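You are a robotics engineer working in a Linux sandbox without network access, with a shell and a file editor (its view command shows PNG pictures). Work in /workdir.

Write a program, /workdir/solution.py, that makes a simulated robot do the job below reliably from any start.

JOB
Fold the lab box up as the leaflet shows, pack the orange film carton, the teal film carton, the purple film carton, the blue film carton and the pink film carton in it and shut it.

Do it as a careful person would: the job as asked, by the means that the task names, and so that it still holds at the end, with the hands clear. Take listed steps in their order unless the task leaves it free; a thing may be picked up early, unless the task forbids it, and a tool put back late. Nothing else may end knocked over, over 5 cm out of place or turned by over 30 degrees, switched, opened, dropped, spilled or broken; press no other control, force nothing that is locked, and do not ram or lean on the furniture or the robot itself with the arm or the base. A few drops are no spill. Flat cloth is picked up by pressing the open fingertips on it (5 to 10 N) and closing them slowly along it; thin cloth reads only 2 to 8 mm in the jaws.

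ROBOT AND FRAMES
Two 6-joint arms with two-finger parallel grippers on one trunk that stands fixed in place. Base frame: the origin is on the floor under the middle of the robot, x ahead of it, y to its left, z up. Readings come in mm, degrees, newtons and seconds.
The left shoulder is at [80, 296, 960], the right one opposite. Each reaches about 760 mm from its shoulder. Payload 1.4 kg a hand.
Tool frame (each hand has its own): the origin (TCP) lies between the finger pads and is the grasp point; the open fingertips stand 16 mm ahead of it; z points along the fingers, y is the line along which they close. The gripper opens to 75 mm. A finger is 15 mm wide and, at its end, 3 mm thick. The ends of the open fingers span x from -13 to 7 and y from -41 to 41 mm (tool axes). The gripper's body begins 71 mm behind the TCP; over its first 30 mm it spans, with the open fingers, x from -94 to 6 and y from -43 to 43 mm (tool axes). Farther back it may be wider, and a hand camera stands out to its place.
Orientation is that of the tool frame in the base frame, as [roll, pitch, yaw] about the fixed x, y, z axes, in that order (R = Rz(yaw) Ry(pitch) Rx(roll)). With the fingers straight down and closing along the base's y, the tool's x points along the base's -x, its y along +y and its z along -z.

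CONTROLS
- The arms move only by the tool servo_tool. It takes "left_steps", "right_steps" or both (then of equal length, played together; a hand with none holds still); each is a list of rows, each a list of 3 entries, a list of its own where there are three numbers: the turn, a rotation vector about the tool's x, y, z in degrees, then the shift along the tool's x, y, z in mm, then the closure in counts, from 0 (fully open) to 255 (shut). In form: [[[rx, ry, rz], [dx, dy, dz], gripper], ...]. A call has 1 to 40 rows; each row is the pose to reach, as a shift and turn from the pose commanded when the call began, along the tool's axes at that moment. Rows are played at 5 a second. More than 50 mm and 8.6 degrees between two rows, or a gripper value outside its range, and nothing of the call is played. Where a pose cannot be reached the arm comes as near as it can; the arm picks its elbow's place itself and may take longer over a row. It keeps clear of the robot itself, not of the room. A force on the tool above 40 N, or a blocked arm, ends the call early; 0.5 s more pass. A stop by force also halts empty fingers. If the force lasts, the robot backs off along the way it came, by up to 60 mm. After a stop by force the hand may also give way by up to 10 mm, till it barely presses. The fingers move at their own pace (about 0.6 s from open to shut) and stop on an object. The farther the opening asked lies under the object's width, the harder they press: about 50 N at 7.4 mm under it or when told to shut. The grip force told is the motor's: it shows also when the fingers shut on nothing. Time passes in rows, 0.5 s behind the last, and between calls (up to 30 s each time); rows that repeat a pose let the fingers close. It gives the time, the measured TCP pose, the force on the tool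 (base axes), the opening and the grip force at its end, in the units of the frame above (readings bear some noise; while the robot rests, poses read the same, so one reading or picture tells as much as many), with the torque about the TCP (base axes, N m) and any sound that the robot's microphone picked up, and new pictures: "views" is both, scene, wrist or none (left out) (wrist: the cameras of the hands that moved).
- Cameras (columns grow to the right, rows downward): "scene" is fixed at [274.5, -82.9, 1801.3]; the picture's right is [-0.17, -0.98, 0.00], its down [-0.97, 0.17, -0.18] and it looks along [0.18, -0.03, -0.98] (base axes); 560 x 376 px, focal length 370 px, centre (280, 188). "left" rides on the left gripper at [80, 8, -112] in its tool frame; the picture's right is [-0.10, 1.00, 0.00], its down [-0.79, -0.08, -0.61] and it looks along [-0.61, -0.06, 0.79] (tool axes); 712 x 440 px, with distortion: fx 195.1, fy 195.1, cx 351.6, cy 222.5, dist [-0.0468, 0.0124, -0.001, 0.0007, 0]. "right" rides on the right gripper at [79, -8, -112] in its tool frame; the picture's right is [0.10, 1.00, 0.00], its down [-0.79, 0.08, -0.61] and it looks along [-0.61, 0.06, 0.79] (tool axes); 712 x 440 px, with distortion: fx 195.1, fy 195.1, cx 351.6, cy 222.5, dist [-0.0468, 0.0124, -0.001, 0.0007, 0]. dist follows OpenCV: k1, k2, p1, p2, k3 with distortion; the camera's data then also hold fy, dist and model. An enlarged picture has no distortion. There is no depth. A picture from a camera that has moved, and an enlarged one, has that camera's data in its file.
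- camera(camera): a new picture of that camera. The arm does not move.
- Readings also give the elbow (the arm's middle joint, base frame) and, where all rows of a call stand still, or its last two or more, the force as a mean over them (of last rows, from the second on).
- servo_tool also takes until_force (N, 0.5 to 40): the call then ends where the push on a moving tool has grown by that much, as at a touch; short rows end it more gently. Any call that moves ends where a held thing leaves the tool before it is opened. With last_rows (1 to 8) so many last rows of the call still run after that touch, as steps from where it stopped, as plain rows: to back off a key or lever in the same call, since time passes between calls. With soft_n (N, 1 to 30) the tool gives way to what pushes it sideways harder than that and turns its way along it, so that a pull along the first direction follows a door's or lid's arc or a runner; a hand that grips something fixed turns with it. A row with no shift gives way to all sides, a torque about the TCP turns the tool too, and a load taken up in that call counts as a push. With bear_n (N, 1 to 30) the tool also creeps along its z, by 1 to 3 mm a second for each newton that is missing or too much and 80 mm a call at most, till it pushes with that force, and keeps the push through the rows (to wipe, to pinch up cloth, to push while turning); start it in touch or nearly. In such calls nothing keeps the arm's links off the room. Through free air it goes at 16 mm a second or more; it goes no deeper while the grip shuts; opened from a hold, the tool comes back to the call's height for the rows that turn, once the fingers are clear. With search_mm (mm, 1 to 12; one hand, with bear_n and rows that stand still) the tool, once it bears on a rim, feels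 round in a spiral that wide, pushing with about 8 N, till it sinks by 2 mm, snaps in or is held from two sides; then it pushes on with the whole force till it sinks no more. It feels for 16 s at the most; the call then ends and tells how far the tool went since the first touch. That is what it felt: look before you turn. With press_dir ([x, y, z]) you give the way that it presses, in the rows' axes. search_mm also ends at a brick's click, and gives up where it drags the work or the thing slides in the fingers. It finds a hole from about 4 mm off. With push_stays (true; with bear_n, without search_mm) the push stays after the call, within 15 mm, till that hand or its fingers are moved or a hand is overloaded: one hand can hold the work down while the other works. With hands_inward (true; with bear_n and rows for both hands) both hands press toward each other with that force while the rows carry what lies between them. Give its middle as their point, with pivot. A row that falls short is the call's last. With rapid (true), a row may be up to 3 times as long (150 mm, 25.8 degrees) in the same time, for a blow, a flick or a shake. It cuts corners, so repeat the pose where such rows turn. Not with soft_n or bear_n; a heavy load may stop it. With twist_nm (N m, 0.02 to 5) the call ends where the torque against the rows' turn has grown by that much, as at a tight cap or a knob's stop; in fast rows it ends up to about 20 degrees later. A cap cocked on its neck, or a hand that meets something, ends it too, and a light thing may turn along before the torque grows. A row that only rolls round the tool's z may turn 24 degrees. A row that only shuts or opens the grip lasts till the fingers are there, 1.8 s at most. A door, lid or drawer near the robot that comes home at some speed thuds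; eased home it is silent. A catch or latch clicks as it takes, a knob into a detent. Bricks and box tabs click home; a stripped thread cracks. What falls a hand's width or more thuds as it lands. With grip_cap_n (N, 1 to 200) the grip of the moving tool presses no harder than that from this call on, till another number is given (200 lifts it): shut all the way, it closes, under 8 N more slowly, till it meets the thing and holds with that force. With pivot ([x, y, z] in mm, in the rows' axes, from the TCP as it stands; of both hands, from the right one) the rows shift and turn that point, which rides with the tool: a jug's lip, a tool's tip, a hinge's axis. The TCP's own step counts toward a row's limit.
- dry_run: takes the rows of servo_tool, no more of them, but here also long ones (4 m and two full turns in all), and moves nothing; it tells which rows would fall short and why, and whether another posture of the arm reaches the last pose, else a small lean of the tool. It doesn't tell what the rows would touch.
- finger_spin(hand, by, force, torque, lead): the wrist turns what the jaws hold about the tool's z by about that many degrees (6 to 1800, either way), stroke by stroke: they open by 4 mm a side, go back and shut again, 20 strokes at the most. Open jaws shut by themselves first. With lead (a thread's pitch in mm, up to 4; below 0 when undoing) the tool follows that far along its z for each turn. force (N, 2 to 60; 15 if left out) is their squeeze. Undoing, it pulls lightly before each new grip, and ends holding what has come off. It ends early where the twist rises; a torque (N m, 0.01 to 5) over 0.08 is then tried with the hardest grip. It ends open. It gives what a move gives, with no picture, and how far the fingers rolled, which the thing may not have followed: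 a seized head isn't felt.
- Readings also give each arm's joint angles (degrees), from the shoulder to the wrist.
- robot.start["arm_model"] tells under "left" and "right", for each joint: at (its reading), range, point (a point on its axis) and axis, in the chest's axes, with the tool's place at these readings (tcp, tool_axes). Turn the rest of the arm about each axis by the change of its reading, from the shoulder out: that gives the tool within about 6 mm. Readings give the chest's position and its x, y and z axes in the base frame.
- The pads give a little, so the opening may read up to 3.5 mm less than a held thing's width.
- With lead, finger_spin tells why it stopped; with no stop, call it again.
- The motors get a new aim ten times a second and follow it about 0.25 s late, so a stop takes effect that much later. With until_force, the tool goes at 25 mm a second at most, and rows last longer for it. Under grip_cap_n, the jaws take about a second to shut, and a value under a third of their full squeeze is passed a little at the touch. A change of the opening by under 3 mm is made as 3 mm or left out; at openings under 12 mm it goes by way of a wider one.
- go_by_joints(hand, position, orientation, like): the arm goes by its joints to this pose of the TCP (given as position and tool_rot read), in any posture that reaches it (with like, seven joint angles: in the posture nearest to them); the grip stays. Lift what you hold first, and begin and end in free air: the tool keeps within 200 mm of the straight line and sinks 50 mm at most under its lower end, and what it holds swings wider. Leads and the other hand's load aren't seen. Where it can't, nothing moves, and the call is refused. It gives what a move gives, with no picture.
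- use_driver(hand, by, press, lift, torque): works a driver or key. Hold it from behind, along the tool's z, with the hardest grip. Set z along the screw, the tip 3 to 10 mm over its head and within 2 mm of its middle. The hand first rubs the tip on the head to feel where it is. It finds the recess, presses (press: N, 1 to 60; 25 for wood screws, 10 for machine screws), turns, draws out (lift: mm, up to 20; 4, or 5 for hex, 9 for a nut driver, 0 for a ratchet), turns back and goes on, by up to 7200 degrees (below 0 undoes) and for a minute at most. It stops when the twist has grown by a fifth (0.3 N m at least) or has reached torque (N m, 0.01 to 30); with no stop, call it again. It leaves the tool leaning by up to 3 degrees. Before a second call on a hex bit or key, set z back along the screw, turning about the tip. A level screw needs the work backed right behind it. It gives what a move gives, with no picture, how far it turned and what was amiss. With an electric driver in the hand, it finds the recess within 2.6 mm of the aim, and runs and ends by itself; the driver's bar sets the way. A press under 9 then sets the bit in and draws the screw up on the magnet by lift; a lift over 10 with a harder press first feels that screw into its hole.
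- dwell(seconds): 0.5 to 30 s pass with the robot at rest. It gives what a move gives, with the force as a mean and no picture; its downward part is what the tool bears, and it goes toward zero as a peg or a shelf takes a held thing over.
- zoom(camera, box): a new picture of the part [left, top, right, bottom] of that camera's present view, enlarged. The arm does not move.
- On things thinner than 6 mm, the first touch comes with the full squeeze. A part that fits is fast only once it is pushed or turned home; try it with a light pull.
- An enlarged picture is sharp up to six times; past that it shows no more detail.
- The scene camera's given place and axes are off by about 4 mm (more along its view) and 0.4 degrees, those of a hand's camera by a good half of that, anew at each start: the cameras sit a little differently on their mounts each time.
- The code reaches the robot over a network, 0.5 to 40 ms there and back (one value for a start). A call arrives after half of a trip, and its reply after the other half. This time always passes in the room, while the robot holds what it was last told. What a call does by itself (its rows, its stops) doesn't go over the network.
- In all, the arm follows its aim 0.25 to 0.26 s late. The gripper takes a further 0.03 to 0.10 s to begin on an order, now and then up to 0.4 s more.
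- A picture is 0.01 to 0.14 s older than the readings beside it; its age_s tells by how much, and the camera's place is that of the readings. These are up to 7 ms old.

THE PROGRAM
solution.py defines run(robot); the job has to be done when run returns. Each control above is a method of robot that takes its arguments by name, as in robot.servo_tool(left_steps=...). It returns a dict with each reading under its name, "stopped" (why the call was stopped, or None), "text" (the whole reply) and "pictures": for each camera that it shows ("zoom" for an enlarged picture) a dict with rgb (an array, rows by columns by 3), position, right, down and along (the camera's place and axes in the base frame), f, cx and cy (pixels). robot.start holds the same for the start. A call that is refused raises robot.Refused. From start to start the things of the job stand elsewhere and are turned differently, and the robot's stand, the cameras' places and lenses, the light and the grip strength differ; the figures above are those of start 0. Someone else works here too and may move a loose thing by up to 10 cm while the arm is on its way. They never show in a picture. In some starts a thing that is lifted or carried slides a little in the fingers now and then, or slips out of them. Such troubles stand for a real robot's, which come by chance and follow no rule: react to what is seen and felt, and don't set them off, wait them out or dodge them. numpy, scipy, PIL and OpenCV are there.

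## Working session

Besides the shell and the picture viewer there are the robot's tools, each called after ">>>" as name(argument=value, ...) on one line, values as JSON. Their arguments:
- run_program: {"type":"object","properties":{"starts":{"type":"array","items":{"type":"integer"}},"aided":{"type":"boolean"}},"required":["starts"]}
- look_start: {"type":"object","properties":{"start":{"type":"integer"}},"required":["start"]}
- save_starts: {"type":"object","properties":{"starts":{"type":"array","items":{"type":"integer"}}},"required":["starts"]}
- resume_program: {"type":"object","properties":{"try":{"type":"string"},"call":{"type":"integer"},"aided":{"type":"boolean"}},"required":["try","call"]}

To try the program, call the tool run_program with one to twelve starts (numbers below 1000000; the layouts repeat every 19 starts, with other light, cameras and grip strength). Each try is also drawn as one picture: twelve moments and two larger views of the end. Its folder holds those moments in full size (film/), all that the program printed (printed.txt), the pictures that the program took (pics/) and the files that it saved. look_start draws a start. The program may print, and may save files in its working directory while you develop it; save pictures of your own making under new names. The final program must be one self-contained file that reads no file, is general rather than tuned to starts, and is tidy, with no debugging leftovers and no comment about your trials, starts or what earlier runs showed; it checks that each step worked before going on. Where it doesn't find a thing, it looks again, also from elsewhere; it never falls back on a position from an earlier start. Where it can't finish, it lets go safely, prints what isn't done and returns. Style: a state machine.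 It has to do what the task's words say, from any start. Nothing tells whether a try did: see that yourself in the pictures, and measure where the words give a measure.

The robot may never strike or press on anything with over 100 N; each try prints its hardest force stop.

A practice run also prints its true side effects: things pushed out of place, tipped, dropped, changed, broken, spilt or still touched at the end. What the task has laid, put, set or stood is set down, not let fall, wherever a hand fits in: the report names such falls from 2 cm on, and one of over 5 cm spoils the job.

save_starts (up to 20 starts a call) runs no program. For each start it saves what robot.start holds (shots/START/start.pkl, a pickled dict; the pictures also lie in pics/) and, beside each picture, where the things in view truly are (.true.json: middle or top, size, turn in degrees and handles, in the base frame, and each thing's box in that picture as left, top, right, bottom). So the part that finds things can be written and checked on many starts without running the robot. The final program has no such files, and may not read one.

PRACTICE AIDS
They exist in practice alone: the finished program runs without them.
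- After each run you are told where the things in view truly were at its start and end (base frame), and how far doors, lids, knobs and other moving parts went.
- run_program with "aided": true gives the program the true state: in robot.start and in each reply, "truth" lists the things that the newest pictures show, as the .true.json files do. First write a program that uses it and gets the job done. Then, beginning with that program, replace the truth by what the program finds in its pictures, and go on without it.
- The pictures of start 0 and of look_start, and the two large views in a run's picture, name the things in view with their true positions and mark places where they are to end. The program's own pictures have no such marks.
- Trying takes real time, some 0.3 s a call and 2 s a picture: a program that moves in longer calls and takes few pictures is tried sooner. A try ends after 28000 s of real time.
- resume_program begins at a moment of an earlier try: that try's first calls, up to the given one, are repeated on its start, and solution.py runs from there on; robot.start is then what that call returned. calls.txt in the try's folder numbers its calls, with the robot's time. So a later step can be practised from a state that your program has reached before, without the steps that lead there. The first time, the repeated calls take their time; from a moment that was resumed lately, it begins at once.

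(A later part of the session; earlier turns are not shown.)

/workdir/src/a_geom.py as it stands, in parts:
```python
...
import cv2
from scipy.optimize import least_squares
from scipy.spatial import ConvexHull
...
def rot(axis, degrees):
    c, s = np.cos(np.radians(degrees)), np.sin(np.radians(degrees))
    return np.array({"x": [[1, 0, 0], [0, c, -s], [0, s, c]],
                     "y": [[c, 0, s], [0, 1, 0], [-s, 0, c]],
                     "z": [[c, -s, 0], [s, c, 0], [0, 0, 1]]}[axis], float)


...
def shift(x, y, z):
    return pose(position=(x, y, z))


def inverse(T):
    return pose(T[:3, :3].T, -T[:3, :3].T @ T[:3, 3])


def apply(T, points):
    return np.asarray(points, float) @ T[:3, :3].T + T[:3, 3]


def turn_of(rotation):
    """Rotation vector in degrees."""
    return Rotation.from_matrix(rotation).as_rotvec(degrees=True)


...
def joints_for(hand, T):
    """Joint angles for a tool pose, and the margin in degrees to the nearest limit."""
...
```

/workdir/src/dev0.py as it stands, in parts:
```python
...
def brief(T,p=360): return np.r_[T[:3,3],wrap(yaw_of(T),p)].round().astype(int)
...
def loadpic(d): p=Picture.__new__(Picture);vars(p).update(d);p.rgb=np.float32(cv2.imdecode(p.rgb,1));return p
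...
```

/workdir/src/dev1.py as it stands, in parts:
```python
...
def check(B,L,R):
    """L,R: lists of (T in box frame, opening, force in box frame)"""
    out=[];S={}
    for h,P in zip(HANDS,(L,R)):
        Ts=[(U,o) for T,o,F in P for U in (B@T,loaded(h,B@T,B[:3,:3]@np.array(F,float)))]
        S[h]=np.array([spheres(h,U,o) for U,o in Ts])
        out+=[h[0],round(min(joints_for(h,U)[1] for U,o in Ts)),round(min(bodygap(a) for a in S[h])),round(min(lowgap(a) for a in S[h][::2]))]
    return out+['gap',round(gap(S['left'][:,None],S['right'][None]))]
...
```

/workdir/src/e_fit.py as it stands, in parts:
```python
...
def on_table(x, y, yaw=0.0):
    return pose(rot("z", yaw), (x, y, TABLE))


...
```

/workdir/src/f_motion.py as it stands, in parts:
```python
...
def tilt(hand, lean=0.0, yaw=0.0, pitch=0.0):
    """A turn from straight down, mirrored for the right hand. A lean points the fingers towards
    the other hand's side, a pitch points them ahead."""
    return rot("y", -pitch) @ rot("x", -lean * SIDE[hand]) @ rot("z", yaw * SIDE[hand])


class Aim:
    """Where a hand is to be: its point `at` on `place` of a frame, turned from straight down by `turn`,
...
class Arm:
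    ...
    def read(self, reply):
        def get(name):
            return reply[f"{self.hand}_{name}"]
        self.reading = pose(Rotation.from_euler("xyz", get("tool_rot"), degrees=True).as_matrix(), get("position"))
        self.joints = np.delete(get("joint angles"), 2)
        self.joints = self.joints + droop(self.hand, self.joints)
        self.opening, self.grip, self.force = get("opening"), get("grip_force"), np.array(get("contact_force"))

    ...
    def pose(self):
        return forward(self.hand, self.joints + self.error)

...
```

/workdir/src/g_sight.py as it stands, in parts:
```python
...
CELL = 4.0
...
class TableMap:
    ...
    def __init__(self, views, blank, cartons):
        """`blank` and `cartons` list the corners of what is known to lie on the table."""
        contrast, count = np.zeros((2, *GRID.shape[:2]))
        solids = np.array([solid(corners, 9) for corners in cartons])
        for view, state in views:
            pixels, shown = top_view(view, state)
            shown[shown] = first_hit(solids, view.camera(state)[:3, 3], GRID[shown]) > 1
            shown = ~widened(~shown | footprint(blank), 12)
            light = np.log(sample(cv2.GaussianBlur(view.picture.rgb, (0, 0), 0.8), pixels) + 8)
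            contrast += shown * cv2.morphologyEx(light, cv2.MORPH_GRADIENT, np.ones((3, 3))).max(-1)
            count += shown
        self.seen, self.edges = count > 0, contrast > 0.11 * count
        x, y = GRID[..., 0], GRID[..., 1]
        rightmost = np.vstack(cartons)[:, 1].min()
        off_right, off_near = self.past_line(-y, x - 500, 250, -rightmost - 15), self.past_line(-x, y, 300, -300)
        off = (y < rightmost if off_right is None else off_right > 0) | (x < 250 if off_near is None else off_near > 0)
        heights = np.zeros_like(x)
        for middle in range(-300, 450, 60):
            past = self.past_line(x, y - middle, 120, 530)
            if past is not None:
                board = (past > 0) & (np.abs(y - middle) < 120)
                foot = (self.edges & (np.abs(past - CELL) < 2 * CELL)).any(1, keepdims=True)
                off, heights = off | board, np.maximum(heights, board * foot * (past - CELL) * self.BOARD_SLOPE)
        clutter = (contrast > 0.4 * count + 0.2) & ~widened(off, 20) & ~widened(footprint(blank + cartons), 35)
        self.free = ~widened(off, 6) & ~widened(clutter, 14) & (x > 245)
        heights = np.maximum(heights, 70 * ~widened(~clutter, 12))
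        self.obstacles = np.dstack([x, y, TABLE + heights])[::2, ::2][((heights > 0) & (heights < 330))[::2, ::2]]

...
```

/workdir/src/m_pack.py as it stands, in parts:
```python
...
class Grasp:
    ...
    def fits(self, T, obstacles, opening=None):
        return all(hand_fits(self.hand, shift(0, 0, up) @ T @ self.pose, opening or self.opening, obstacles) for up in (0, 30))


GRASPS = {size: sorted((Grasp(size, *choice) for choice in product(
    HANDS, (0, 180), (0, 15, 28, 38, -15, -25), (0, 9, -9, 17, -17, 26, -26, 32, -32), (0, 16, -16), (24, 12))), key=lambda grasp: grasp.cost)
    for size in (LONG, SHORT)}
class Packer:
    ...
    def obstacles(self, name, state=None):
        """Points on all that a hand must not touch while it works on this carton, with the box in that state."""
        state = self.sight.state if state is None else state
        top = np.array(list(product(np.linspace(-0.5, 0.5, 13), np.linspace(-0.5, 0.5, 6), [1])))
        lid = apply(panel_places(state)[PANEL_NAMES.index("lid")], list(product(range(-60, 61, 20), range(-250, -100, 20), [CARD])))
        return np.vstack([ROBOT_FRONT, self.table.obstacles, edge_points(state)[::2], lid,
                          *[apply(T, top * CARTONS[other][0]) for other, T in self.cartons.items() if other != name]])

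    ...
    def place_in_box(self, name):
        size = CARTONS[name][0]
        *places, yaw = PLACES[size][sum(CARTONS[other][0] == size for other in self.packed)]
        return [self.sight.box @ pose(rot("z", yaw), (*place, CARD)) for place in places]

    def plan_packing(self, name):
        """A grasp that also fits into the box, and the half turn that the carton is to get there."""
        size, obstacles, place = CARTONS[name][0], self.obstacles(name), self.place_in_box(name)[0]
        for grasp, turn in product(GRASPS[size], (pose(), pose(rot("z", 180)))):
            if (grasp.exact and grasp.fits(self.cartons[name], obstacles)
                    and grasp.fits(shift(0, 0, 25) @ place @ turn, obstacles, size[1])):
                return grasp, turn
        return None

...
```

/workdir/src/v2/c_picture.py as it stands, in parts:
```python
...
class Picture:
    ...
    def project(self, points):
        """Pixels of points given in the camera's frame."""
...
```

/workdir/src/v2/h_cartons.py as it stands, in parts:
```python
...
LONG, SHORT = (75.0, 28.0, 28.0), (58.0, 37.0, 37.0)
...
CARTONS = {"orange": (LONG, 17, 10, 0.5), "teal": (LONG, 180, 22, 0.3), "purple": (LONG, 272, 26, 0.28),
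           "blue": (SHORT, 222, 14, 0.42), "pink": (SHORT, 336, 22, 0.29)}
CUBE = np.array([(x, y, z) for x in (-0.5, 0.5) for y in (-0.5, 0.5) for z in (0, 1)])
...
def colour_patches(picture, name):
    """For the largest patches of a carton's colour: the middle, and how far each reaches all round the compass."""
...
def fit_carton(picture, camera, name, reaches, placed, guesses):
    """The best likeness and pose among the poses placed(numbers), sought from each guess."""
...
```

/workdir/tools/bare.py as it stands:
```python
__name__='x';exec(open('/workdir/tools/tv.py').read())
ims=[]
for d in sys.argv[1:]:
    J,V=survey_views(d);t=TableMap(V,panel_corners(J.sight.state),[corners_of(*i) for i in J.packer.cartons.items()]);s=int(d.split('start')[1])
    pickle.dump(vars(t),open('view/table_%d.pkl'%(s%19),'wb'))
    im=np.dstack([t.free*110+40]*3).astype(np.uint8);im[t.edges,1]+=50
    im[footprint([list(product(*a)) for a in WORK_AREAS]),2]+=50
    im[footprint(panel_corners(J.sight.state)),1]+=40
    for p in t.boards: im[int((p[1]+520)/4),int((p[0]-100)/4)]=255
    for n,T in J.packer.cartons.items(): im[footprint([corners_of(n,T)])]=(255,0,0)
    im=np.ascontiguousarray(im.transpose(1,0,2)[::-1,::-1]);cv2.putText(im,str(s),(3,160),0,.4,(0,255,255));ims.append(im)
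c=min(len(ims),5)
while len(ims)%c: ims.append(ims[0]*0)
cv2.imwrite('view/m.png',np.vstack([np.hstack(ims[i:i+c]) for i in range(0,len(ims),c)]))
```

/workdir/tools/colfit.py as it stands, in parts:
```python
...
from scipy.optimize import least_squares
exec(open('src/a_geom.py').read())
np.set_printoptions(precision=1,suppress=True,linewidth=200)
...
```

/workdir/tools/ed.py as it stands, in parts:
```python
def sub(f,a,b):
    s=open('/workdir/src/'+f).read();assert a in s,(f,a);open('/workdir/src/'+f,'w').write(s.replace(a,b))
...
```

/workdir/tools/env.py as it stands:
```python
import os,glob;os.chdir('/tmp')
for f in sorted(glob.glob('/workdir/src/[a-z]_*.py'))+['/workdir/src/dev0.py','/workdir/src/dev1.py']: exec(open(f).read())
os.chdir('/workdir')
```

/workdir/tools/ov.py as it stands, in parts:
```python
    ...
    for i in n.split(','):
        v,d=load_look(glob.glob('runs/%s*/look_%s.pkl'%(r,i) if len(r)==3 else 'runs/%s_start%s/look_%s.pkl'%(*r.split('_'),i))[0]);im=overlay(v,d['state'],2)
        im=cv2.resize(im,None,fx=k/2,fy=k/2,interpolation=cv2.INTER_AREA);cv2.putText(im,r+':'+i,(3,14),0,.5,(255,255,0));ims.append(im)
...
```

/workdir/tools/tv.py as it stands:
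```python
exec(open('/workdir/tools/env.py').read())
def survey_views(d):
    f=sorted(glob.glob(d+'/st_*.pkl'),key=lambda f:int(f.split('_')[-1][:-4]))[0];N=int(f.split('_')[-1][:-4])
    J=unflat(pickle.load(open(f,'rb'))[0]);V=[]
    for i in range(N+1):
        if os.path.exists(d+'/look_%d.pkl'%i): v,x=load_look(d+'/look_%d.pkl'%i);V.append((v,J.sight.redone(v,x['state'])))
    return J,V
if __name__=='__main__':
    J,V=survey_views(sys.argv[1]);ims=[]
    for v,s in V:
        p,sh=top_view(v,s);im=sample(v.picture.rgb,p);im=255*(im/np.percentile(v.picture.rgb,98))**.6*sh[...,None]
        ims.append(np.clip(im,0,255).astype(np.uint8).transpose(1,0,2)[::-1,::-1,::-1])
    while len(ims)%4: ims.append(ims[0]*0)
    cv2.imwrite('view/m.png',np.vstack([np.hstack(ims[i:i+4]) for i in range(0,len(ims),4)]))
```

```bash
cd /workdir && sed -i 's/boards/obstacles/' tools/bare.py tools/dry.py && python3 tools/bare.py runs/07[56]_*; timeout 550 python3 tools/dry.py plan | grep -v "{'joint': -*[01]}" | cut -c1-200
```

```text
0 bl:r28[ 544 -112    0] te:l51[448 332 -90] pu:l28[508 308 -90] pi:r116[ 544 -208   75] | OR:l0 TE:l0 PU:l0 BL:r15 PI:r0 3s
1 or:l0[448 284 -90] bl:r15[ 544 -124  -75] pi:r0[ 544 -256  -90] te:l38[544 116  75] pu:l38[532 212 -90] | OR:l0 TE:l0 PU:l0 BL:r0 PI:r0 3s
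2 or:l15[304 404 -30] te:l78[484 284  60] pu:l65[532 176 -90] bl:r15[ 556 -232   75] | OR:l0 TE:l0 PU:l0 BL:r0 TROUBLE a carton is out of reach 5s
3 te:l0[448 284 -90] bl:r0[ 544 -268  -90] or:l28[532 164 -90] pi:l93[508 272  75] | OR:l0 TE:l0 PU:r0 BL:r0 PI:l0 3s
4 or:l15[532 116 -90] pu:l15[484 296 -75] bl:r15[ 544 -124  -75] pi:r0[ 544 -220  -90] te:l28[532 212 -90] | OR:l0 TE:l0 PU:l0 BL:r0 PI:r0 3s
5 te:r15[ 424 -316   45] pu:l0[460 284 -75] bl:r0[ 508 -292   15] pi:r0[ 340 -316  -90] or:l15[544 116  75] | OR:l0 TE:r0 PU:l0 BL:r0 PI:r0 3s
6 pu:l0[448 284 -90] pi:r15[ 544 -112    0] | OR:l0 TE:l15 PU:l0 BL:r15 PI:r15 2s
7 bl:r25[ 544 -124  -90] pi:l15[460 284 -75] te:l65[568  80 -90] | OR:l15 TE:l15 PU:l0 BL:r0 PI:l0 3s
     pack>pack>put {'joint': -17}
     pack>pack>put>set_jaws {'joint': -6}
8 or:l0[448 296 -90] pu:l15[532 116 -90] bl:r0[ 544 -160  -90] pi:r32[340 -40 -45] pi:l0[508 260 -15] | OR:l0 TE:l0 PU:l0 BL:r0 PI:l0 3s
9 te:l0[532 116 -90] pu:l0[532 212 -90] bl:r15[ 388 -328    0] pi:r0[ 460 -304  -90] | OR:l0 TE:l0 PU:l0 BL:r0 PI:r0 3s
10 pu:r0[ 556 -136  -90] bl:r0[340 -40 -45] bl:l0[460 308 -90] pi:r15[ 544 -244  -90] | OR:l15 TE:l15 PU:r0 BL:l0 PI:r0 3s
11 bl:r0[ 544 -148  -90] pi:r0[ 544 -220  -90] or:l65[472 332 -60] te:l15[532 260 -90] | OR:l0 TE:l0 PU:l15 BL:r0 PI:r0 3s
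12 bl:l28[460 272 -90] or:l28[520 284 -90] te:r38[ 568 -136   75] pi:r38[ 568 -220  -90] | OR:l0 TE:r15 PU:l0 BL:l0 PI:r0 4s
13 pu:r15[ 532 -232  -90] pi:r0[ 544 -148  -90] bl:r0[340 -40 -45] bl:l0[280 440 -90] | OR:l0 TE:l0 PU:r0 BL:l0 PI:r0 4s
14 or:l15[532 188 -90] te:r15[ 532 -220  -90] bl:r0[ 544 -136  -75] | OR:l0 TE:r0 PU:l0 BL:r0 PI:r15 3s
15 pu:r27[568 -52 -90] bl:r15[ 544 -148  -90] | OR:l0 TE:l0 PU:r15 BL:r0 PI:r15 2s
16 or:l0[448 284 -90] te:l28[532 116 -90] pu:r28[ 400 -340    0] | OR:l0 TE:l0 PU:r0 BL:r15 PI:r0 2s
17 pu:l15[448 296 -90] pi:r0[ 544 -220  -90] or:l15[532 176 -90] te:l42[568  56 -90] | OR:l0 TE:l15 PU:l0 BL:r0 PI:r0 3s
     pack>pack>put {'joint': -17}
     pack>pack>put>set_jaws {'joint': -6}
18 te:l0[292 404 -30] bl:l38[376 392   0] or:l0[448 284 -90] pu:r15[ 532 -268  -90] pi:r15[ 544 -160  -90] | OR:l0 TE:l0 PU:r0 BL:l0 PI:r0 3s
```

```bash
cd /workdir && python3 - <<'E'
exec(open('tools/ed.py').read())
sub('g_sight.py',"foot = (self.edges & (np.abs(past - CELL) < 2 * CELL)).any(1, keepdims=True)","foot = binary_opening((self.edges & (np.abs(past - CELL) < 2 * CELL)).any(1), np.ones(9))[:, None]")
sub('a_geom.py',"from scipy.optimize","from scipy.ndimage import binary_opening\nfrom scipy.optimize")
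sub('m_pack.py',"size, obstacles, place = CARTONS[name][0], self.obstacles(name), self.place_in_box(name)[0]","size, obstacles, places = CARTONS[name][0], self.obstacles(name), self.place_in_box(name)")
sub('m_pack.py',"and grasp.fits(shift(0, 0, 25) @ place @ turn, obstacles, size[1])):","and grasp.fits(shift(0, 0, 25) @ places[0] @ turn, obstacles, size[1])\n                    and all(joints_for(grasp.hand, place @ turn @ grasp.pose)[1] > 5 for place in places)):")
E
python3 tools/bare.py runs/07[56]_*; timeout 550 python3 tools/dry.py plan 2 7 17| grep -v "{'joint': -*[01]}" | cut -c1-200
cat > /tmp/b.py <<'E'
exec(open('/workdir/tools/env.py').read())
O=pickle.load(open('view/table_2.pkl','rb'))['obstacles'];T=on_table(720,-283,7)
print([(g.cost,round(joints_for(g.hand,T@g.pose)[1]),g.fits(T,O[:0]),g.fits(T,O)) for g in GRASPS[SHORT] if joints_for(g.hand,T@g.pose)[1]>0][:9],sorted(set(O[O[:,0]>700,1]))[:9])
E
python3 /tmp/b.py
```

```text
2 or:l15[304 404 -30] te:l78[484 284  60] pu:l65[532 176 -90] bl:r15[ 556 -232   75] pi:r70[ 532 -328  -90] | OR:l0 TE:l0 PU:l0 BL:r0 PI:r0 4s
7 bl:r25[ 544 -124  -90] pi:l15[460 284 -75] te:l65[568  80 -90] | OR:l15 PU:l0 TE:l15 BL:r0 PI:l0 3s
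17 pu:l15[448 296 -90] pi:r0[ 544 -220  -90] or:l15[532 176 -90] te:l42[568  56 -90] | OR:l0 PU:l0 TE:l15 BL:r0 PI:r0 3s
[(70, 11, True, True), (97, 6, False, False), (97, 15, True, True), (106, 11, True, True), (121, 17, True, False), (133, 6, False, False), (133, 15, True, True), (148, 18, True, False), (157, 17, True, True)] [np.float64(-216.0), np.float64(-208.0), np.float64(-200.0), np.float64(-192.0), np.float64(-184.0), np.float64(-176.0), np.float64(-168.0), np.float64(-160.0), np.float64(-152.0)]
```

```bash
cd /workdir && ./mk ''
```

```text
(no output)
```

>>> run_program(starts=[2,5,9], aided=true)

```text
start 2: the program ran to its end; ended at 573 s after 311 calls; force stops 0; side effects: lab box is still touched; picture: runs/077_start2/film.png
truly, at the start (base frame, mm): lab box middle [422.0, -67.0, 741.0], turned 167.0 degrees; orange film carton middle [570.0, 229.0, 754.0], turned -51.0 degrees; lab box inside top [422.0, -68.0, 743.0], turned 167.0 degrees; teal film carton middle [655.0, 147.0, 754.0], turned 85.0 degrees; purple film carton middle [631.0, 19.0, 754.0], turned 16.0 degrees; blue film carton middle [611.0, -170.0, 758.0], turned -50.0 degrees; pink film carton middle [720.0, -283.0, 758.0], turned -173.0 degrees; green-dotted cap middle [320.0, 485.0, 746.0], turned 90.0 degrees; green-taped lens middle [415.0, 515.0, 773.0], turned -105.0 degrees; grey lens cup middle [320.0, 575.0, 750.0], turned 90.0 degrees; yellow-dotted cap middle [415.0, 425.0, 746.0], turned 90.0 degrees; blue-taped lens middle [415.0, 610.0, 769.0], turned -80.0 degrees; lab box lid flap middle [358.0, -347.0, 741.0], turned to 0.0 degrees (shut 90.0, open 0.0); white-taped lens middle [515.0, 515.0, 776.0], turned -95.0 degrees;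 blue-dotted cap middle [510.0, 425.0, 746.0], turned 90.0 degrees; lab box right lid wing middle [285.0, -240.0, 741.0], turned to 0.0 degrees (shut 90.0, open 0.0)
truly, at the end (base frame, mm): lab box middle [356.0, 43.0, 741.0], turned 180.0 degrees; orange film carton middle [570.0, 229.0, 754.0], turned -51.0 degrees; lab box inside top [356.0, 42.0, 743.0], turned 180.0 degrees; teal film carton middle [479.0, 242.0, 754.0], turned 54.0 degrees; purple film carton middle [558.0, -226.0, 754.0], turned 77.0 degrees; blue film carton middle [535.0, -312.0, 758.0], turned 77.0 degrees; pink film carton middle [606.0, -286.0, 758.0], turned 138.0 degrees; lab box front wall middle [357.0, 144.0, 742.0], turned to 0.1 degrees (shut 90.0, open 0.0); lab box wall top middle [357.0, 172.0, 742.0], turned to 0.1 degrees (shut 90.0, open 0.0); lab box inner wall middle [357.0, 199.0, 742.0], turned to -0.0 degrees (shut 90.0, open 0.0); lab box right front ear middle [254.0, 146.0, 753.0], turned to 0.0 degrees (shut 90.0, open 0.0); lab box left front ear middle [446.0, 144.0, 765.0], turned to -13.1 degrees (shut 90.0, open 0.0); lab box left side middle [439.0, 43.0, 766.0], turned to 87.4 degrees (shut 90.0, open 0.0); lab box right side middle [253.0, 44.0, 753.0], turned to 27.6 degrees (shut 90.0, open 0.0); lab box right back ear middle [253.0, -56.0, 753.0], turned to 0.0 degrees (shut 90.0, open 0.0); lab box right lid wing middle [260.0, -155.0, 742.0], turned to 0.0 degrees (shut 90.0, open 0.0)
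truly, parts that move: lab box lid flap turns from 90 (shut) to 0 (open) degrees: 0 at the start, 0 to 0 on the way, 0 at the end; lab box right lid wing turns from 90 (shut) to 0 (open) degrees: 0 at the start, 0 to 0 on the way, 0 at the end; lab box right front ear turns from 90 (shut) to 0 (open) degrees: -0 at the start, -0 to -0 on the way, 0 at the end; lab box inner wall turns from 90 (shut) to 0 (open) degrees: 0 at the start, 0 to 0 on the way, -0 at the end; lab box lid turns from 90 (shut) to 0 (open) degrees: 0 at the start, 0 to 0 on the way, 0 at the end; lab box right back ear turns from 90 (shut) to 0 (open) degrees: 0 at the start, 0 to 0 on the way, 0 at the end; lab box back wall turns from 90 (shut) to 0 (open) degrees: -0 at the start, -0 to -0 on the way, 0 at the end; lab box left lid wing turns from 90 (shut) to 0 (open) degrees: 0 at the start, 0 to 0 on the way, 0 at the end

start 5: the program ran to its end; ended at 565 s after 283 calls; force stops 0; side effects: lab box is still touched; picture: runs/077_start5/film.png
truly, at the start (base frame, mm): lab box middle [328.0, 95.0, 741.0], turned 176.0 degrees; orange film carton middle [562.0, 38.0, 754.0], turned 94.0 degrees; lab box inside top [328.0, 93.0, 743.0], turned 176.0 degrees; teal film carton middle [519.0, -58.0, 754.0], turned 64.0 degrees; purple film carton middle [525.0, 155.0, 754.0], turned 114.0 degrees; blue film carton middle [514.0, -151.0, 758.0], turned -91.0 degrees; pink film carton middle [354.0, -290.0, 758.0], turned -5.0 degrees; lab box front wall middle [336.0, 196.0, 741.0], turned to -0.0 degrees (shut 90.0, open 0.0); lab box wall top middle [338.0, 223.0, 741.0], turned to -0.0 degrees (shut 90.0, open 0.0); lab box inner wall middle [340.0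, 250.0, 741.0], turned to 0.0 degrees (shut 90.0, open 0.0); lab box left front ear middle [441.0, 190.0, 741.0], turned to -0.0 degrees (shut 90.0, open 0.0); lab box left side middle [434.0, 87.0, 741.0], turned to -0.0 degrees (shut 90.0, open 0.0); lab box right front ear middle [230.0, 205.0, 741.0], turned to -0.0 degrees (shut 90.0, open 0.0); lab box right side middle [223.0, 103.0, 741.0], turned to -0.0 degrees (shut 90.0, open 0.0); lab box lid flap middle [307.0, -191.0, 741.0], turned to 0.0 degrees (shut 90.0, open 0.0); lab box lid middle [314.0, -101.0, 741.0], turned to 0.0 degrees (shut 90.0, open 0.0)
truly, at the end (base frame, mm): lab box middle [353.0, 45.0, 741.0], turned 179.0 degrees; orange film carton middle [459.0, 291.0, 754.0], turned -89.0 degrees; lab box inside top [353.0, 43.0, 743.0], turned 179.0 degrees; teal film carton middle [422.0, -317.0, 754.0], turned 45.0 degrees; purple film carton middle [541.0, 154.0, 754.0], turned -89.0 degrees; blue film carton middle [497.0, -311.0, 758.0], turned 92.0 degrees; pink film carton middle [556.0, -285.0, 758.0], turned -88.0 degrees; lab box front wall middle [355.0, 146.0, 742.0], turned to 0.1 degrees (shut 90.0, open 0.0); lab box wall top middle [356.0, 173.0, 742.0], turned to 0.1 degrees (shut 90.0, open 0.0); lab box inner wall middle [356.0, 200.0, 742.0], turned to -0.0 degrees (shut 90.0, open 0.0); lab box right front ear middle [252.0, 150.0, 753.0], turned to 0.0 degrees (shut 90.0, open 0.0); lab box left front ear middle [444.0, 145.0, 765.0], turned to -10.9 degrees (shut 90.0, open 0.0); lab box left side middle [436.0, 43.0, 766.0], turned to 86.4 degrees (shut 90.0, open 0.0); lab box right side middle [250.0, 47.0, 753.0], turned to 27.5 degrees (shut 90.0, open 0.0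); lab box right back ear middle [248.0, -53.0, 753.0], turned to 0.0 degrees (shut 90.0, open 0.0); lab box right lid wing middle [253.0, -152.0, 742.0], turned to 0.0 degrees (shut 90.0, open 0.0)
truly, parts that move: lab box front wall turns from 90 (shut) to 0 (open) degrees: -0 at the start, -0 to 0.3 on the way, 0.1 at the end; lab box wall top turns from 90 (shut) to 0 (open) degrees: -0 at the start, -0 to 0.1 on the way, 0.1 at the end; lab box inner wall turns from 90 (shut) to 0 (open) degrees: 0 at the start, 0 to 0 on the way, -0 at the end; lab box left front ear turns from 90 (shut) to 0 (open) degrees: -0 at the start, -25 to -0 on the way, -10.9 at the end; lab box left side turns from 90 (shut) to 0 (open) degrees: -0 at the start, -0 to 145.1 on the way, 86.4 at the end; lab box right front ear turns from 90 (shut) to 0 (open) degrees: -0 at the start, -0 to -0 on the way, 0 at the end; lab box right side turns from 90 (shut) to 0 (open) degrees: -0 at the start, -0 to 51.4 on the way, 27.5 at the end; lab box lid flap turns from 90 (shut) to 0 (open) degrees: 0 at the start, 0 to 0 on the way, 0 at the end

start 9: the program ran to its end; ended at 636 s after 318 calls; force stops 0; side effects: lab box is still touched; picture: runs/077_start9/film.png
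truly, at the start (base frame, mm): lab box middle [292.0, -72.0, 741.0], turned 142.0 degrees; orange film carton middle [465.0, 285.0, 754.0], turned -122.0 degrees; lab box inside top [291.0, -74.0, 743.0], turned 142.0 degrees; teal film carton middle [530.0, 81.0, 754.0], turned -98.0 degrees; purple film carton middle [446.0, 164.0, 754.0], turned 44.0 degrees; blue film carton middle [499.0, -98.0, 758.0], turned 1.0 degrees; pink film carton middle [461.0, -169.0, 758.0], turned 158.0 degrees; lab box left side middle [375.0, -138.0, 741.0], turned to -0.0 degrees (shut 90.0, open 0.0); green-taped lens middle [315.0, 515.0, 773.0], turned -105.0 degrees; lab box left back ear middle [313.0, -216.0, 741.0], turned to 0.0 degrees (shut 90.0, open 0.0); green-dotted cap middle [220.0, 485.0, 746.0], turned 90.0 degrees; yellow-dotted cap middle [315.0, 425.0, 746.0], turned 90.0 degrees; lab box back wall middle [230.0, -152.0, 741.0], turned to -0.0 degrees (shut 90.0, open 0.0); lab box left front ear middle [439.0, -58.0, 741.0], turned to -0.0 degrees (shut 90.0, open 0.0); grey lens cup middle [220.0, 575.0, 750.0], turned 90.0 degrees; blue-taped lens middle [315.0, 610.0, 769.0], turned -80.0 degrees
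truly, at the end (base frame, mm): lab box middle [345.0, 39.0, 741.0], turned 178.0 degrees; orange film carton middle [465.0, 285.0, 754.0], turned -122.0 degrees; lab box inside top [345.0, 37.0, 743.0], turned 178.0 degrees; teal film carton middle [523.0, 123.0, 754.0], turned -89.0 degrees; purple film carton middle [518.0, 217.0, 754.0], turned -89.0 degrees; blue film carton middle [388.0, -323.0, 758.0], turned 0.0 degrees; pink film carton middle [460.0, -298.0, 758.0], turned 91.0 degrees; lab box front wall middle [349.0, 140.0, 742.0], turned to 0.1 degrees (shut 90.0, open 0.0); lab box wall top middle [350.0, 167.0, 742.0], turned to 0.2 degrees (shut 90.0, open 0.0); lab box inner wall middle [351.0, 194.0, 742.0], turned to -0.0 degrees (shut 90.0, open 0.0); lab box right front ear middle [246.0, 145.0, 753.0], turned to 0.1 degrees (shut 90.0, open 0.0); lab box left front ear middle [438.0, 137.0, 765.0], turned to -13.2 degrees (shut 90.0, open 0.0); lab box left side middle [427.0, 36.0, 766.0], turned to 87.3 degrees (shut 90.0, open 0.0); lab box right side middle [242.0, 43.0, 753.0], turned to 27.6 degrees (shut 90.0, open 0.0); lab box right back ear middle [238.0, -57.0, 753.0], turned to 0.1 degrees (shut 90.0, open 0.0); lab box right lid wing middle [242.0, -157.0, 742.0], turned to 0.0 degrees (shut 90.0, open 0.0)
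truly, parts that move: lab box left side turns from 90 (shut) to 0 (open) degrees: -0 at the start, -0 to 146.5 on the way, 87.3 at the end; lab box left back ear turns from 90 (shut) to 0 (open) degrees: 0 at the start, -27.9 to 0.1 on the way, -13.2 at the end; lab box back wall turns from 90 (shut) to 0 (open) degrees: -0 at the start, -0 to 0.1 on the way, 0 at the end; lab box left front ear turns from 90 (shut) to 0 (open) degrees: -0 at the start, -27.9 to -0 on the way, -13.2 at the end; lab box front wall turns from 90 (shut) to 0 (open) degrees: -0 at the start, -0 to 0.3 on the way, 0.1 at the end; lab box left lid wing turns from 90 (shut) to 0 (open) degrees: 0 at the start, 0 to 0.1 on the way, 0.1 at the end; lab box wall top turns from 90 (shut) to 0 (open) degrees: -0 at the start, -0 to 0.2 on the way, 0.2 at the end; lab box lid turns from 90 (shut) to 0 (open) degrees: -0 at the start, -0.1 to -0 on the way, 0 at the end
```

```bash
cd /workdir && sed -i "/^    global mount_from/,/^        r=m0/d" src/dev0.py; ./lg | sed 's/mount [0-9]* \[[^]]*\] //g'
```

```text
== runs/077_start2
# clear_space 66 t=85
 pick 66 teal l cost 78 [649 124 740  79]
  -> False 52.0 0.1
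 pick 69 teal l cost 78 [673 203 740  89]
  -> False 52.2 0.0
 pick 78 teal l cost 78 [674 208 740  91]
  -> False 52.2 0.1
 pick 85 teal l cost 78 [667 206 740  92]
  -> False 52.2 0.1
 pick 92 teal l cost 78 [675 203 740  91]
  -> False 52.4 0.1
 pick 101 teal l cost 78 [685 203 740  90]
  -> False 52.4 0.0
 pick 104 teal l cost 78 [695 203 740  88]
  TIGHT 105 {'joint': -1} clear_space>pick>travel
  TIGHT 108 {'joint': -1} clear_space>pick>settle
  TIGHT 109 {'joint': -3} clear_space>pick>settle
  TIGHT 111 {'joint': -2} clear_space>pick
  TIGHT 112 {'joint': -2} clear_space>pick>set_jaws
  TIGHT 113 {'joint': -7} clear_space>pick
  held 114 [0. 0. 0.] [0. 0. 0.] [-80  16  -7  -7] 90
  -> True 30.2 10.7
  put 124 True [484 284 740  60] [-51 -27   0  -8]
 pick 124 purple r cost 38 [626  -5 740  11]
  held 134 [0. 0. 0.] [0. 0. 0.] [-7  0 -5  1] 1
  -> True 27.4 10.4
  put 144 True [ 544 -244  740   75] [ 1 -4  0  0]
 pick 144 blue r cost 32 [ 595 -189  740  -50]
  -> False 61.4 0.0
 pick 147 blue r cost 15 [ 607 -186  740  -50]
  TIGHT 148 {'joint': -1} clear_space>pick>travel
  held 157 [0. 0. 0.] [0. 0. 0.] [  0  -5 -11  -1] 2
  -> True 35.8 10.7
  put 166 True [ 520 -328  740   75] [-1 -2  0  0]
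 pick 166 pink r cost 38 [ 701 -303  740    4]
  -> False 60.8 0.0
 pick 169 pink r cost 65 [ 709 -302  740    6]
  TIGHT 170 {'joint': -1} clear_space>pick>travel
  -> False 60.8 0.1
 pick 172 pink r cost 70 [ 713 -301  740    5]
  -> False 60.8 0.1
 pick 175 pink r cost 38 [ 703 -307  740    6]
  -> False 60.8 0.0
 pick 178 pink r cost 65 [ 710 -304  740    8]
  TIGHT 179 {'joint': -1} clear_space>pick>travel
  held 186 [0. 0. 0.] [0. 0. 0.] [-4 -5 -5  1] 3
  -> True 37.1 6.9
  put 196 True [ 592 -304  740  -45] [2 0 0 1]
# place_blank 196 t=256
# lift_sides 219 t=309
  TIGHT 223 {'joint': 0} lift_sides>lift>stroke>stroke>travel
  look 235 l  0.91 149  FS 13/12
  TIGHT 236 {'joint': 0} lift_sides>lift>stroke>stroke>travel
  look 249 l  0.83 151 [0 4 0] FS 26/27
  TIGHT 250 {'joint': -3} lift_sides>lift>stroke>stroke>travel
  TEXT 257 stopped in row 11 (left hand): the held thing left the tool lift_sides>lift>stroke>stroke
  look 261 l  0.90 189 [1 4 0] FS 33/32
  look 274 l  0.94 192 [1 5 0] NS 19/13
  look 288 l  0.91 191 [ 0  4 -1] NS 30/28
# fold_sides 288 t=487
 lay FS 145
  look 301 r  0.76 147  FS 80/83
 lay FS 156
  look 309 r  0.66 149  FS 86/87 FFE -0/-13 FBE 0/-13
 lay NS 145
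  TIGHT 310 {'body': -11, 'joint': -5} fold_sides>set_crease>lay_over>travel
  TEXT 310 right hand out of reach, approached as far as the arm can: row 30 (row 30: the arm would meet the robot's body; short by 4.0 mm and 8.0 degrees) fold_sides>set_crease>lay_over>travel
TROUBLE 310 a pose was out of reach fold_sides>set_crease>lay_over>travel
END 311 t=573 NS 28 FFE -13 FS 87 FBE -13
== runs/077_start5
# clear_space 66 t=85
 pick 66 orange l cost 15 [552  31 740  94]
  -> False 52.2 0.0
 pick 69 orange l cost 0 [481  42 740 102]
  TIGHT 70 {'joint': -1} clear_space>pick>travel
  held 77 [0. 0. 0.] [0. 0. 0.] [ 5 -3 -3  0] 1
  -> True 27.4 11.2
  put 87 True [460 284 740 -90] [-1 -3  0  0]
 pick 87 teal r cost 15 [509 -62 740  66]
  held 99 [0. 0. 0.] [0. 0. 0.] [-10  -2  -8  -1] 1
  -> True 27.0 11.8
  put 109 True [ 412 -316  740   45] [-7 -1  0 -1]
 pick 109 purple l cost 0 [520 148 740 108]
  held 121 [0. 0. 0.] [0. 0. 0.] [11 -3 -6  0] 1
  -> True 27.4 10.3
  put 131 True [532 152 740 -90] [5 4 0 0]
 pick 131 blue r cost 0 [ 503 -156  740   91]
  held 141 [0. 0. 0.] [0. 0. 0.] [-6  1 -6  0] 1
  -> True 35.9 11.5
  put 149 True [ 484 -316  740  -90] [ 1 -1  0  1]
 pick 149 pink r cost 0 [ 341 -292  740   -6]
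  held 159 [0. 0. 0.] [0. 0. 0.] [-5  1 -1  0] 0
  -> True 36.3 11.0
  put 167 True [ 544 -292  740  -90] [ 0 -1  0  1]
# place_blank 167 t=244
# lift_sides 189 t=293
  look 205 l  1.00 151  FS 7/6
  look 219 l  1.00 153  FS 23/22
  look 233 l  0.99 192  FS 32/34
  look 246 l  0.99 192  NS 17/13
  look 260 l  0.99 229  NS 34/28
# fold_sides 260 t=479
 lay FS 145
  look 273 r  0.91 131  FS 82/82 NS 34/28
 lay FS 153
  look 281 r  0.87 164  FS 86/86 FFE -0/-11 FBE 0/-11 NS 34/28
 lay NS 145
  TIGHT 282 {'body': -11, 'joint': -7} fold_sides>set_crease>lay_over>travel
  TEXT 282 right hand out of reach, approached as far as the arm can: row 27 (row 27: the arm would meet the robot's body; short by 5.0 mm and 7.0 degrees) fold_sides>set_crease>lay_over>travel
TROUBLE 282 a pose was out of reach fold_sides>set_crease>lay_over>travel
END 283 t=564 FFE -11 FS 86 NS 28 FBE -11
== runs/077_start9
  look 55 r NO 0.51 184 [ 4  1 -1]
# clear_space 66 t=86
 pick 66 teal l cost 0 [537  74 740 -94]
  TIGHT 75 {'joint': -1} clear_space>pick
  held 76 [0. 0. 0.] [0. 0. 0.] [ 0  8 -8  1] 0
  -> True 27.2 10.6
  put 86 True [532 116 740 -90] [2 2 0 0]
 pick 86 purple l cost 0 [457 157 740  44]
  held 96 [0. 0. 0.] [0. 0. 0.] [-1 -2 -4 -1] 1
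  -> True 27.2 10.3
  put 104 True [532 212 740 -90] [ 4 -1  0  0]
 pick 104 blue r cost 0 [ 501 -103  740   -3]
  -> False 61.0 0.0
 pick 109 blue r cost 15 [ 506 -102  740    2]
  held 117 [0. 0. 0.] [0. 0. 0.] [ 0 -4 -1 -2] 1
  -> True 36.0 11.9
  put 127 True [ 388 -328  740    0] [ 0 -1  0 -1]
 pick 127 pink r cost 0 [ 463 -175  740  -24]
  held 135 [0. 0. 0.] [0. 0. 0.] [-3 -1 -4  0] 1
  -> True 36.0 10.3
  put 145 True [ 460 -304  740  -90] [1 1 0 0]
# place_blank 145 t=194
# lift_sides 212 t=338
  TIGHT 216 {'joint': 0} lift_sides>lift>stroke>stroke>travel
  look 228 l  0.99 158  FS 13/13
  TIGHT 229 {'joint': 0} lift_sides>lift>stroke>stroke>travel
  look 242 l  1.00 153  FS 25/26
  TIGHT 243 {'joint': 0} lift_sides>lift>stroke>stroke>travel
  TEXT 250 stopped in row 7 (left hand): the held thing left the tool lift_sides>lift>stroke>stroke
  look 254 l  1.00 192  FS 30/30
  TIGHT 255 {'joint': -1} lift_sides>lift>stroke>stroke>travel
  look 268 l  1.00 187  FS 39/38
  look 281 l  0.98 182  NS 17/14
  look 295 l  0.98 184  NS 30/28
# fold_sides 295 t=552
 lay FS 145
  look 308 r  0.85 143  FS 80/82
 lay FS 156
  look 316 r  0.84 132  FS 84/87 FFE 0/-13 FBE 0/-13
 lay NS 145
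  TIGHT 317 {'body': -11, 'joint': -6} fold_sides>set_crease>lay_over>travel
  TEXT 317 right hand out of reach, approached as far as the arm can: row 25 (row 25: the arm would meet the robot's body; short by 2.0 mm and 3.0 degrees) fold_sides>set_crease>lay_over>travel
TROUBLE 317 a pose was out of reach fold_sides>set_crease>lay_over>travel
END 318 t=636 FS 87 FBE -13 FFE -13 NS 28
```

```bash
cd /workdir && cat > tools/hand.py <<'E'
exec(open('/workdir/tools/env.py').read())
ims=[]
for f in sorted(glob.glob('runs/%s*/hand_*.pkl'%sys.argv[1]),key=lambda f:(f.split('/')[1],int(f.split('_')[-1][:-4]))):
    d=pickle.load(open(f,'rb'));p=loadpic(d['p']);n=d['name'];held=d['held']
    fits=[fit_carton(p,d['mount'],n,r,lambda q:pose(rot('y',q[2]),(q[0],0,q[1]))@held,[(.1,.1,1)]) for _,r in colour_patches(p,n)[-1:]]
    like,T=fits[0];D=inverse(held)@T
    print(f[9:-4],n,'%.2f'%like,D[:3,3],turn_of(D[:3,:3])[1].round(),brief(inverse(d['tool']@T)@d['true'],180),d['t'] and d['t']['tilt'])
    im=cv2.resize(np.clip(255*(p.rgb/np.percentile(p.rgb,98))**.7,0,255).astype(np.uint8),None,fx=1.3,fy=1.3)
    for u in p.project(apply(inverse(d['mount'])@T,CUBE*CARTONS[n][0])): cv2.circle(im,tuple(np.int32(u*1.3+.5)),2,(0,255,0),-1)
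    ims.append(im[170:410,385:535,::-1])
while len(ims)%8: ims.append(ims[0]*0)
cv2.imwrite('view/m.png',np.vstack([np.hstack(ims[i:i+8]) for i in range(0,len(ims),8)]))
E
python3 tools/hand.py 077; sed -n 68,78p runs/077_start2/calls.txt | cut -c1-200; ls runs/077_start2/pics | sed -n 22,34p | tr '\n' ' '
```

```text
start2/hand_114 teal 0.78 [ 0.1 -4.1 -8.4] 4.0 [-80  18  -4  -5] 90
start2/hand_134 purple 0.56 [ 2.4  0.  -8.5] 1.0 [-9  0  3  1] 1
start2/hand_157 blue 0.94 [ -3.6   0.  -21.3] 3.0 [ 3 -5 11 -1] 2
start2/hand_186 pink 0.69 [-5.7 -0.8 -5.4] 6.0 [ 2 -4  1  2] 3
start5/hand_77 orange 0.84 [ 3.3 -0.  -1.5] -8.0 [ 2 -3 -2  0] 1
start5/hand_99 teal 0.72 [ -4.8   0.  -10. ] 4.0 [-5 -2  2 -1] 1
start5/hand_121 purple 0.92 [ 7.5 -0.  -8.7] -7.0 [ 4 -3  2  0] 1
start5/hand_141 blue 0.87 [  0.3   0.  -12.7] -1.0 [-6  1  7  0] 1
start5/hand_159 pink 0.92 [-2.9  0.  -4.4] 1.0 [-2  1  4  0] 0
start9/hand_76 teal 0.85 [ 1.6 -0.  -0.5] -13.0 [-4  8 -7  1] 0
start9/hand_96 purple 0.87 [-1.4  0.  -5.4] 7.0 [ 0 -2  1 -1] 1
start9/hand_117 blue 0.74 [-0.3  0.  -4.9] 11.0 [-1 -4  4 -2] 1
start9/hand_135 pink 0.32 [-9.8  0.  27.5] -7.0 [  3  -1 -32   0] 1
68 93.9 s go_by_joints
69 93.9 s camera
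70 96.0 s servo_tool
71 96.7 s go_by_joints
72 96.7 s camera
73 97.9 s servo_tool
74 98.7 s servo_tool
75 99.4 s servo_tool
76 100.7 s servo_tool
77 104.0 s servo_tool
78 105.3 s servo_tool
031_left.png 034_left.json 034_left.png 038_left.json 038_left.png 044_right.json 044_right.png 047_zoom.json 047_zoom.png 051_zoom.json 051_zoom.png 054_zoom.json 054_zoom.png 
```

View /workdir/view/m.png

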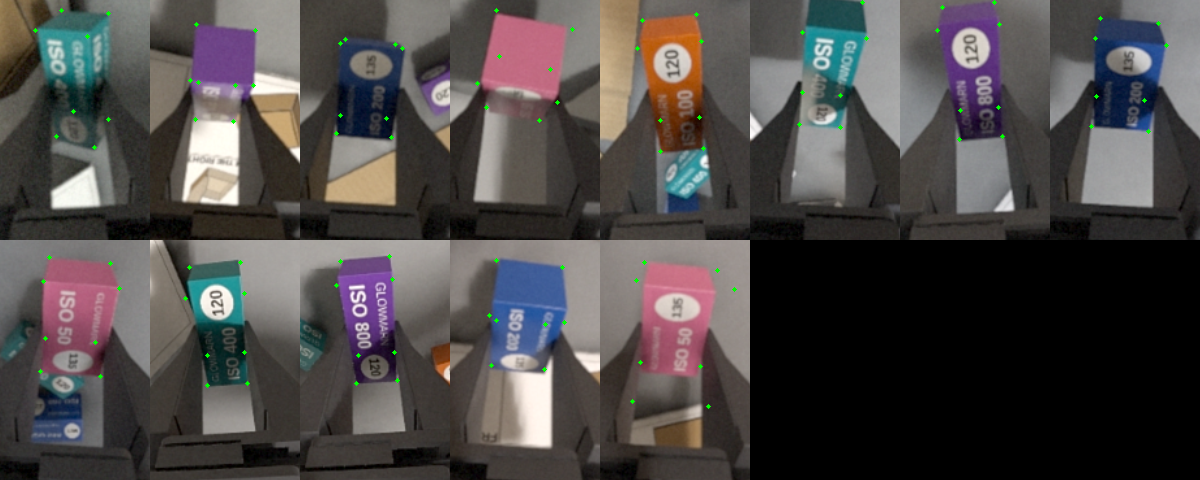

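```bash
cd /workdir && cat > tools/pics.py <<'E'
import sys,glob,cv2,numpy as np
# pics.py run_start first last(call numbers) [crop x0 x1 y0 y1 scale]
d='runs/%s_start%s'%tuple(sys.argv[1].split('_'));a,b=map(int,sys.argv[2:4]);c=list(map(float,sys.argv[4:])) or [0,712,0,440,.5]
calls=[int(l.split()[0]) for l in open(d+'/calls.txt') if l.split()[-1] in('camera','zoom')]
fs=[f for f in sorted(glob.glob(d+'/pics/*.png'),key=lambda f:int(f.split('/')[-1].split('_')[0])) if '/000_' not in f];ims=[]
for n,f in zip(calls,fs):
    if a<=n<=b:
        im=cv2.resize(cv2.imread(f),(712,440));im=np.clip(255*(im/np.percentile(im,98))**.7,0,255).astype(np.uint8)[int(c[2]):int(c[3]),int(c[0]):int(c[1])]
        im=cv2.resize(im,None,fx=c[4],fy=c[4],interpolation=cv2.INTER_AREA);cv2.putText(im,str(n),(3,14),0,.5,(0,255,255));ims.append(im)
k=min(len(ims),1300//ims[0].shape[1])
while len(ims)%k: ims.append(ims[0]*0)
cv2.imwrite('view/m.png',np.vstack([np.hstack(ims[i:i+k]) for i in range(0,len(ims),k)]))
E
python3 tools/pics.py 077_2 69 113 230 480 60 300 .7
```

```text
(no output)
```

View /workdir/view/m.png

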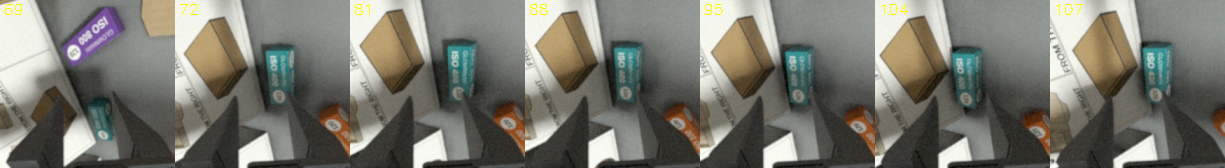

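```bash
cd /workdir && cat > /tmp/b.py <<'E'
exec(open('/workdir/tools/env.py').read())
I=np.eye(4);B=on_table(350,40)
L=[(Aim(I,(-4,50,3),tilt('left',33,-90),0).pose,0,(0,0,-20))]
for yaw in (50,65,80,-60,-90):
  for lean in (10,20,35):
    for pitch in (0,-15):
      R=[(Aim(I,p,tilt('right',lean,yaw,pitch),0).pose,0,F) for p,F in (((-144,-20,90),(0,0,0)),((-144,-20,8),(0,0,0)),((-85,-20,38),(3,0,0)),((-52,-20,24),(5,0,-7)))]
      c=check(B,L,R)[5:]
      if c[0]>0 and c[1]>-5: print(yaw,lean,pitch,c)
E
python3 /tmp/b.py; grep -n "def side\|def lay\|near side" src/x1.py src/e[0-9].py | head
```

```text
50 10 0 [12, -2, 71, 'gap', 11]
50 10 -15 [18, 22, 54, 'gap', 7]
50 20 0 [14, -2, 59, 'gap', 28]
50 20 -15 [18, 19, 48, 'gap', 23]
50 35 0 [15, 12, 27, 'gap', 45]
50 35 -15 [16, 16, 18, 'gap', 44]
65 10 -15 [2, 14, 53, 'gap', -1]
65 20 -15 [2, 12, 46, 'gap', 18]
-60 10 -15 [35, 26, 73, 'gap', -16]
-60 20 -15 [48, 19, 65, 'gap', -7]
-60 35 -15 [47, 10, 49, 'gap', -3]
-90 10 0 [47, -3, 80, 'gap', -8]
-90 10 -15 [37, 20, 76, 'gap', -25]
-90 20 0 [50, -3, 84, 'gap', 1]
-90 20 -15 [50, 21, 73, 'gap', -6]
-90 35 0 [35, -3, 56, 'gap', 1]
-90 35 -15 [44, 18, 52, 'gap', -7]
src/x1.py:65:        log(P,S.angs(*W3),[S.ang[k] for k in('far side','near side','far front ear','near front ear')],tipB(rig,h,(0,-a.opening/2,16)),a.opening,a.grip,a.force,S.box()[:2]);wsnap(rig,h)
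src/x1.py:67:E4=('far side','near side','far front ear','near front ear')
src/x1.py:101:def lay_over(rig,h,name,length,turn,top=160,along=0,press=8):
src/x1.py:122:def lay_over(rig,h,name,length,turn,top=160,along=0,press=6):
src/x1.py:156:def lay_over(rig,h,name,length,turn,top=160,along=0,press=6):
src/e1.py:5:    g=stand_up(rig,'left','near side',47.7,-90)
src/e1.py:6:    g.frame=pose(rot('z',8),[325,60,740])@inverse(S.B)@g.frame;g.bend(46,10);log('  bent',S.angs('near side'),S.box());let_go(rig,g,'near side',W);S.peek((0,0,0),90);save(rig)
src/e4.py:4:    for n in('far side','near side'): nudge_side(rig,h,n)
src/e4.py:11:        log(t,S.angs(*W3),[S.ang[k] for k in('far side','near side','far front ear','near front ear')],tipB(rig,h,a.aim.at),apply(inverse(B)@aims[-1].pose,aims[-1].at),a.opening,a.grip,a.force,S.box()[:2]);wsnap(rig,h)
src/e5.py:7:            for n in ('far side','near side'):
```

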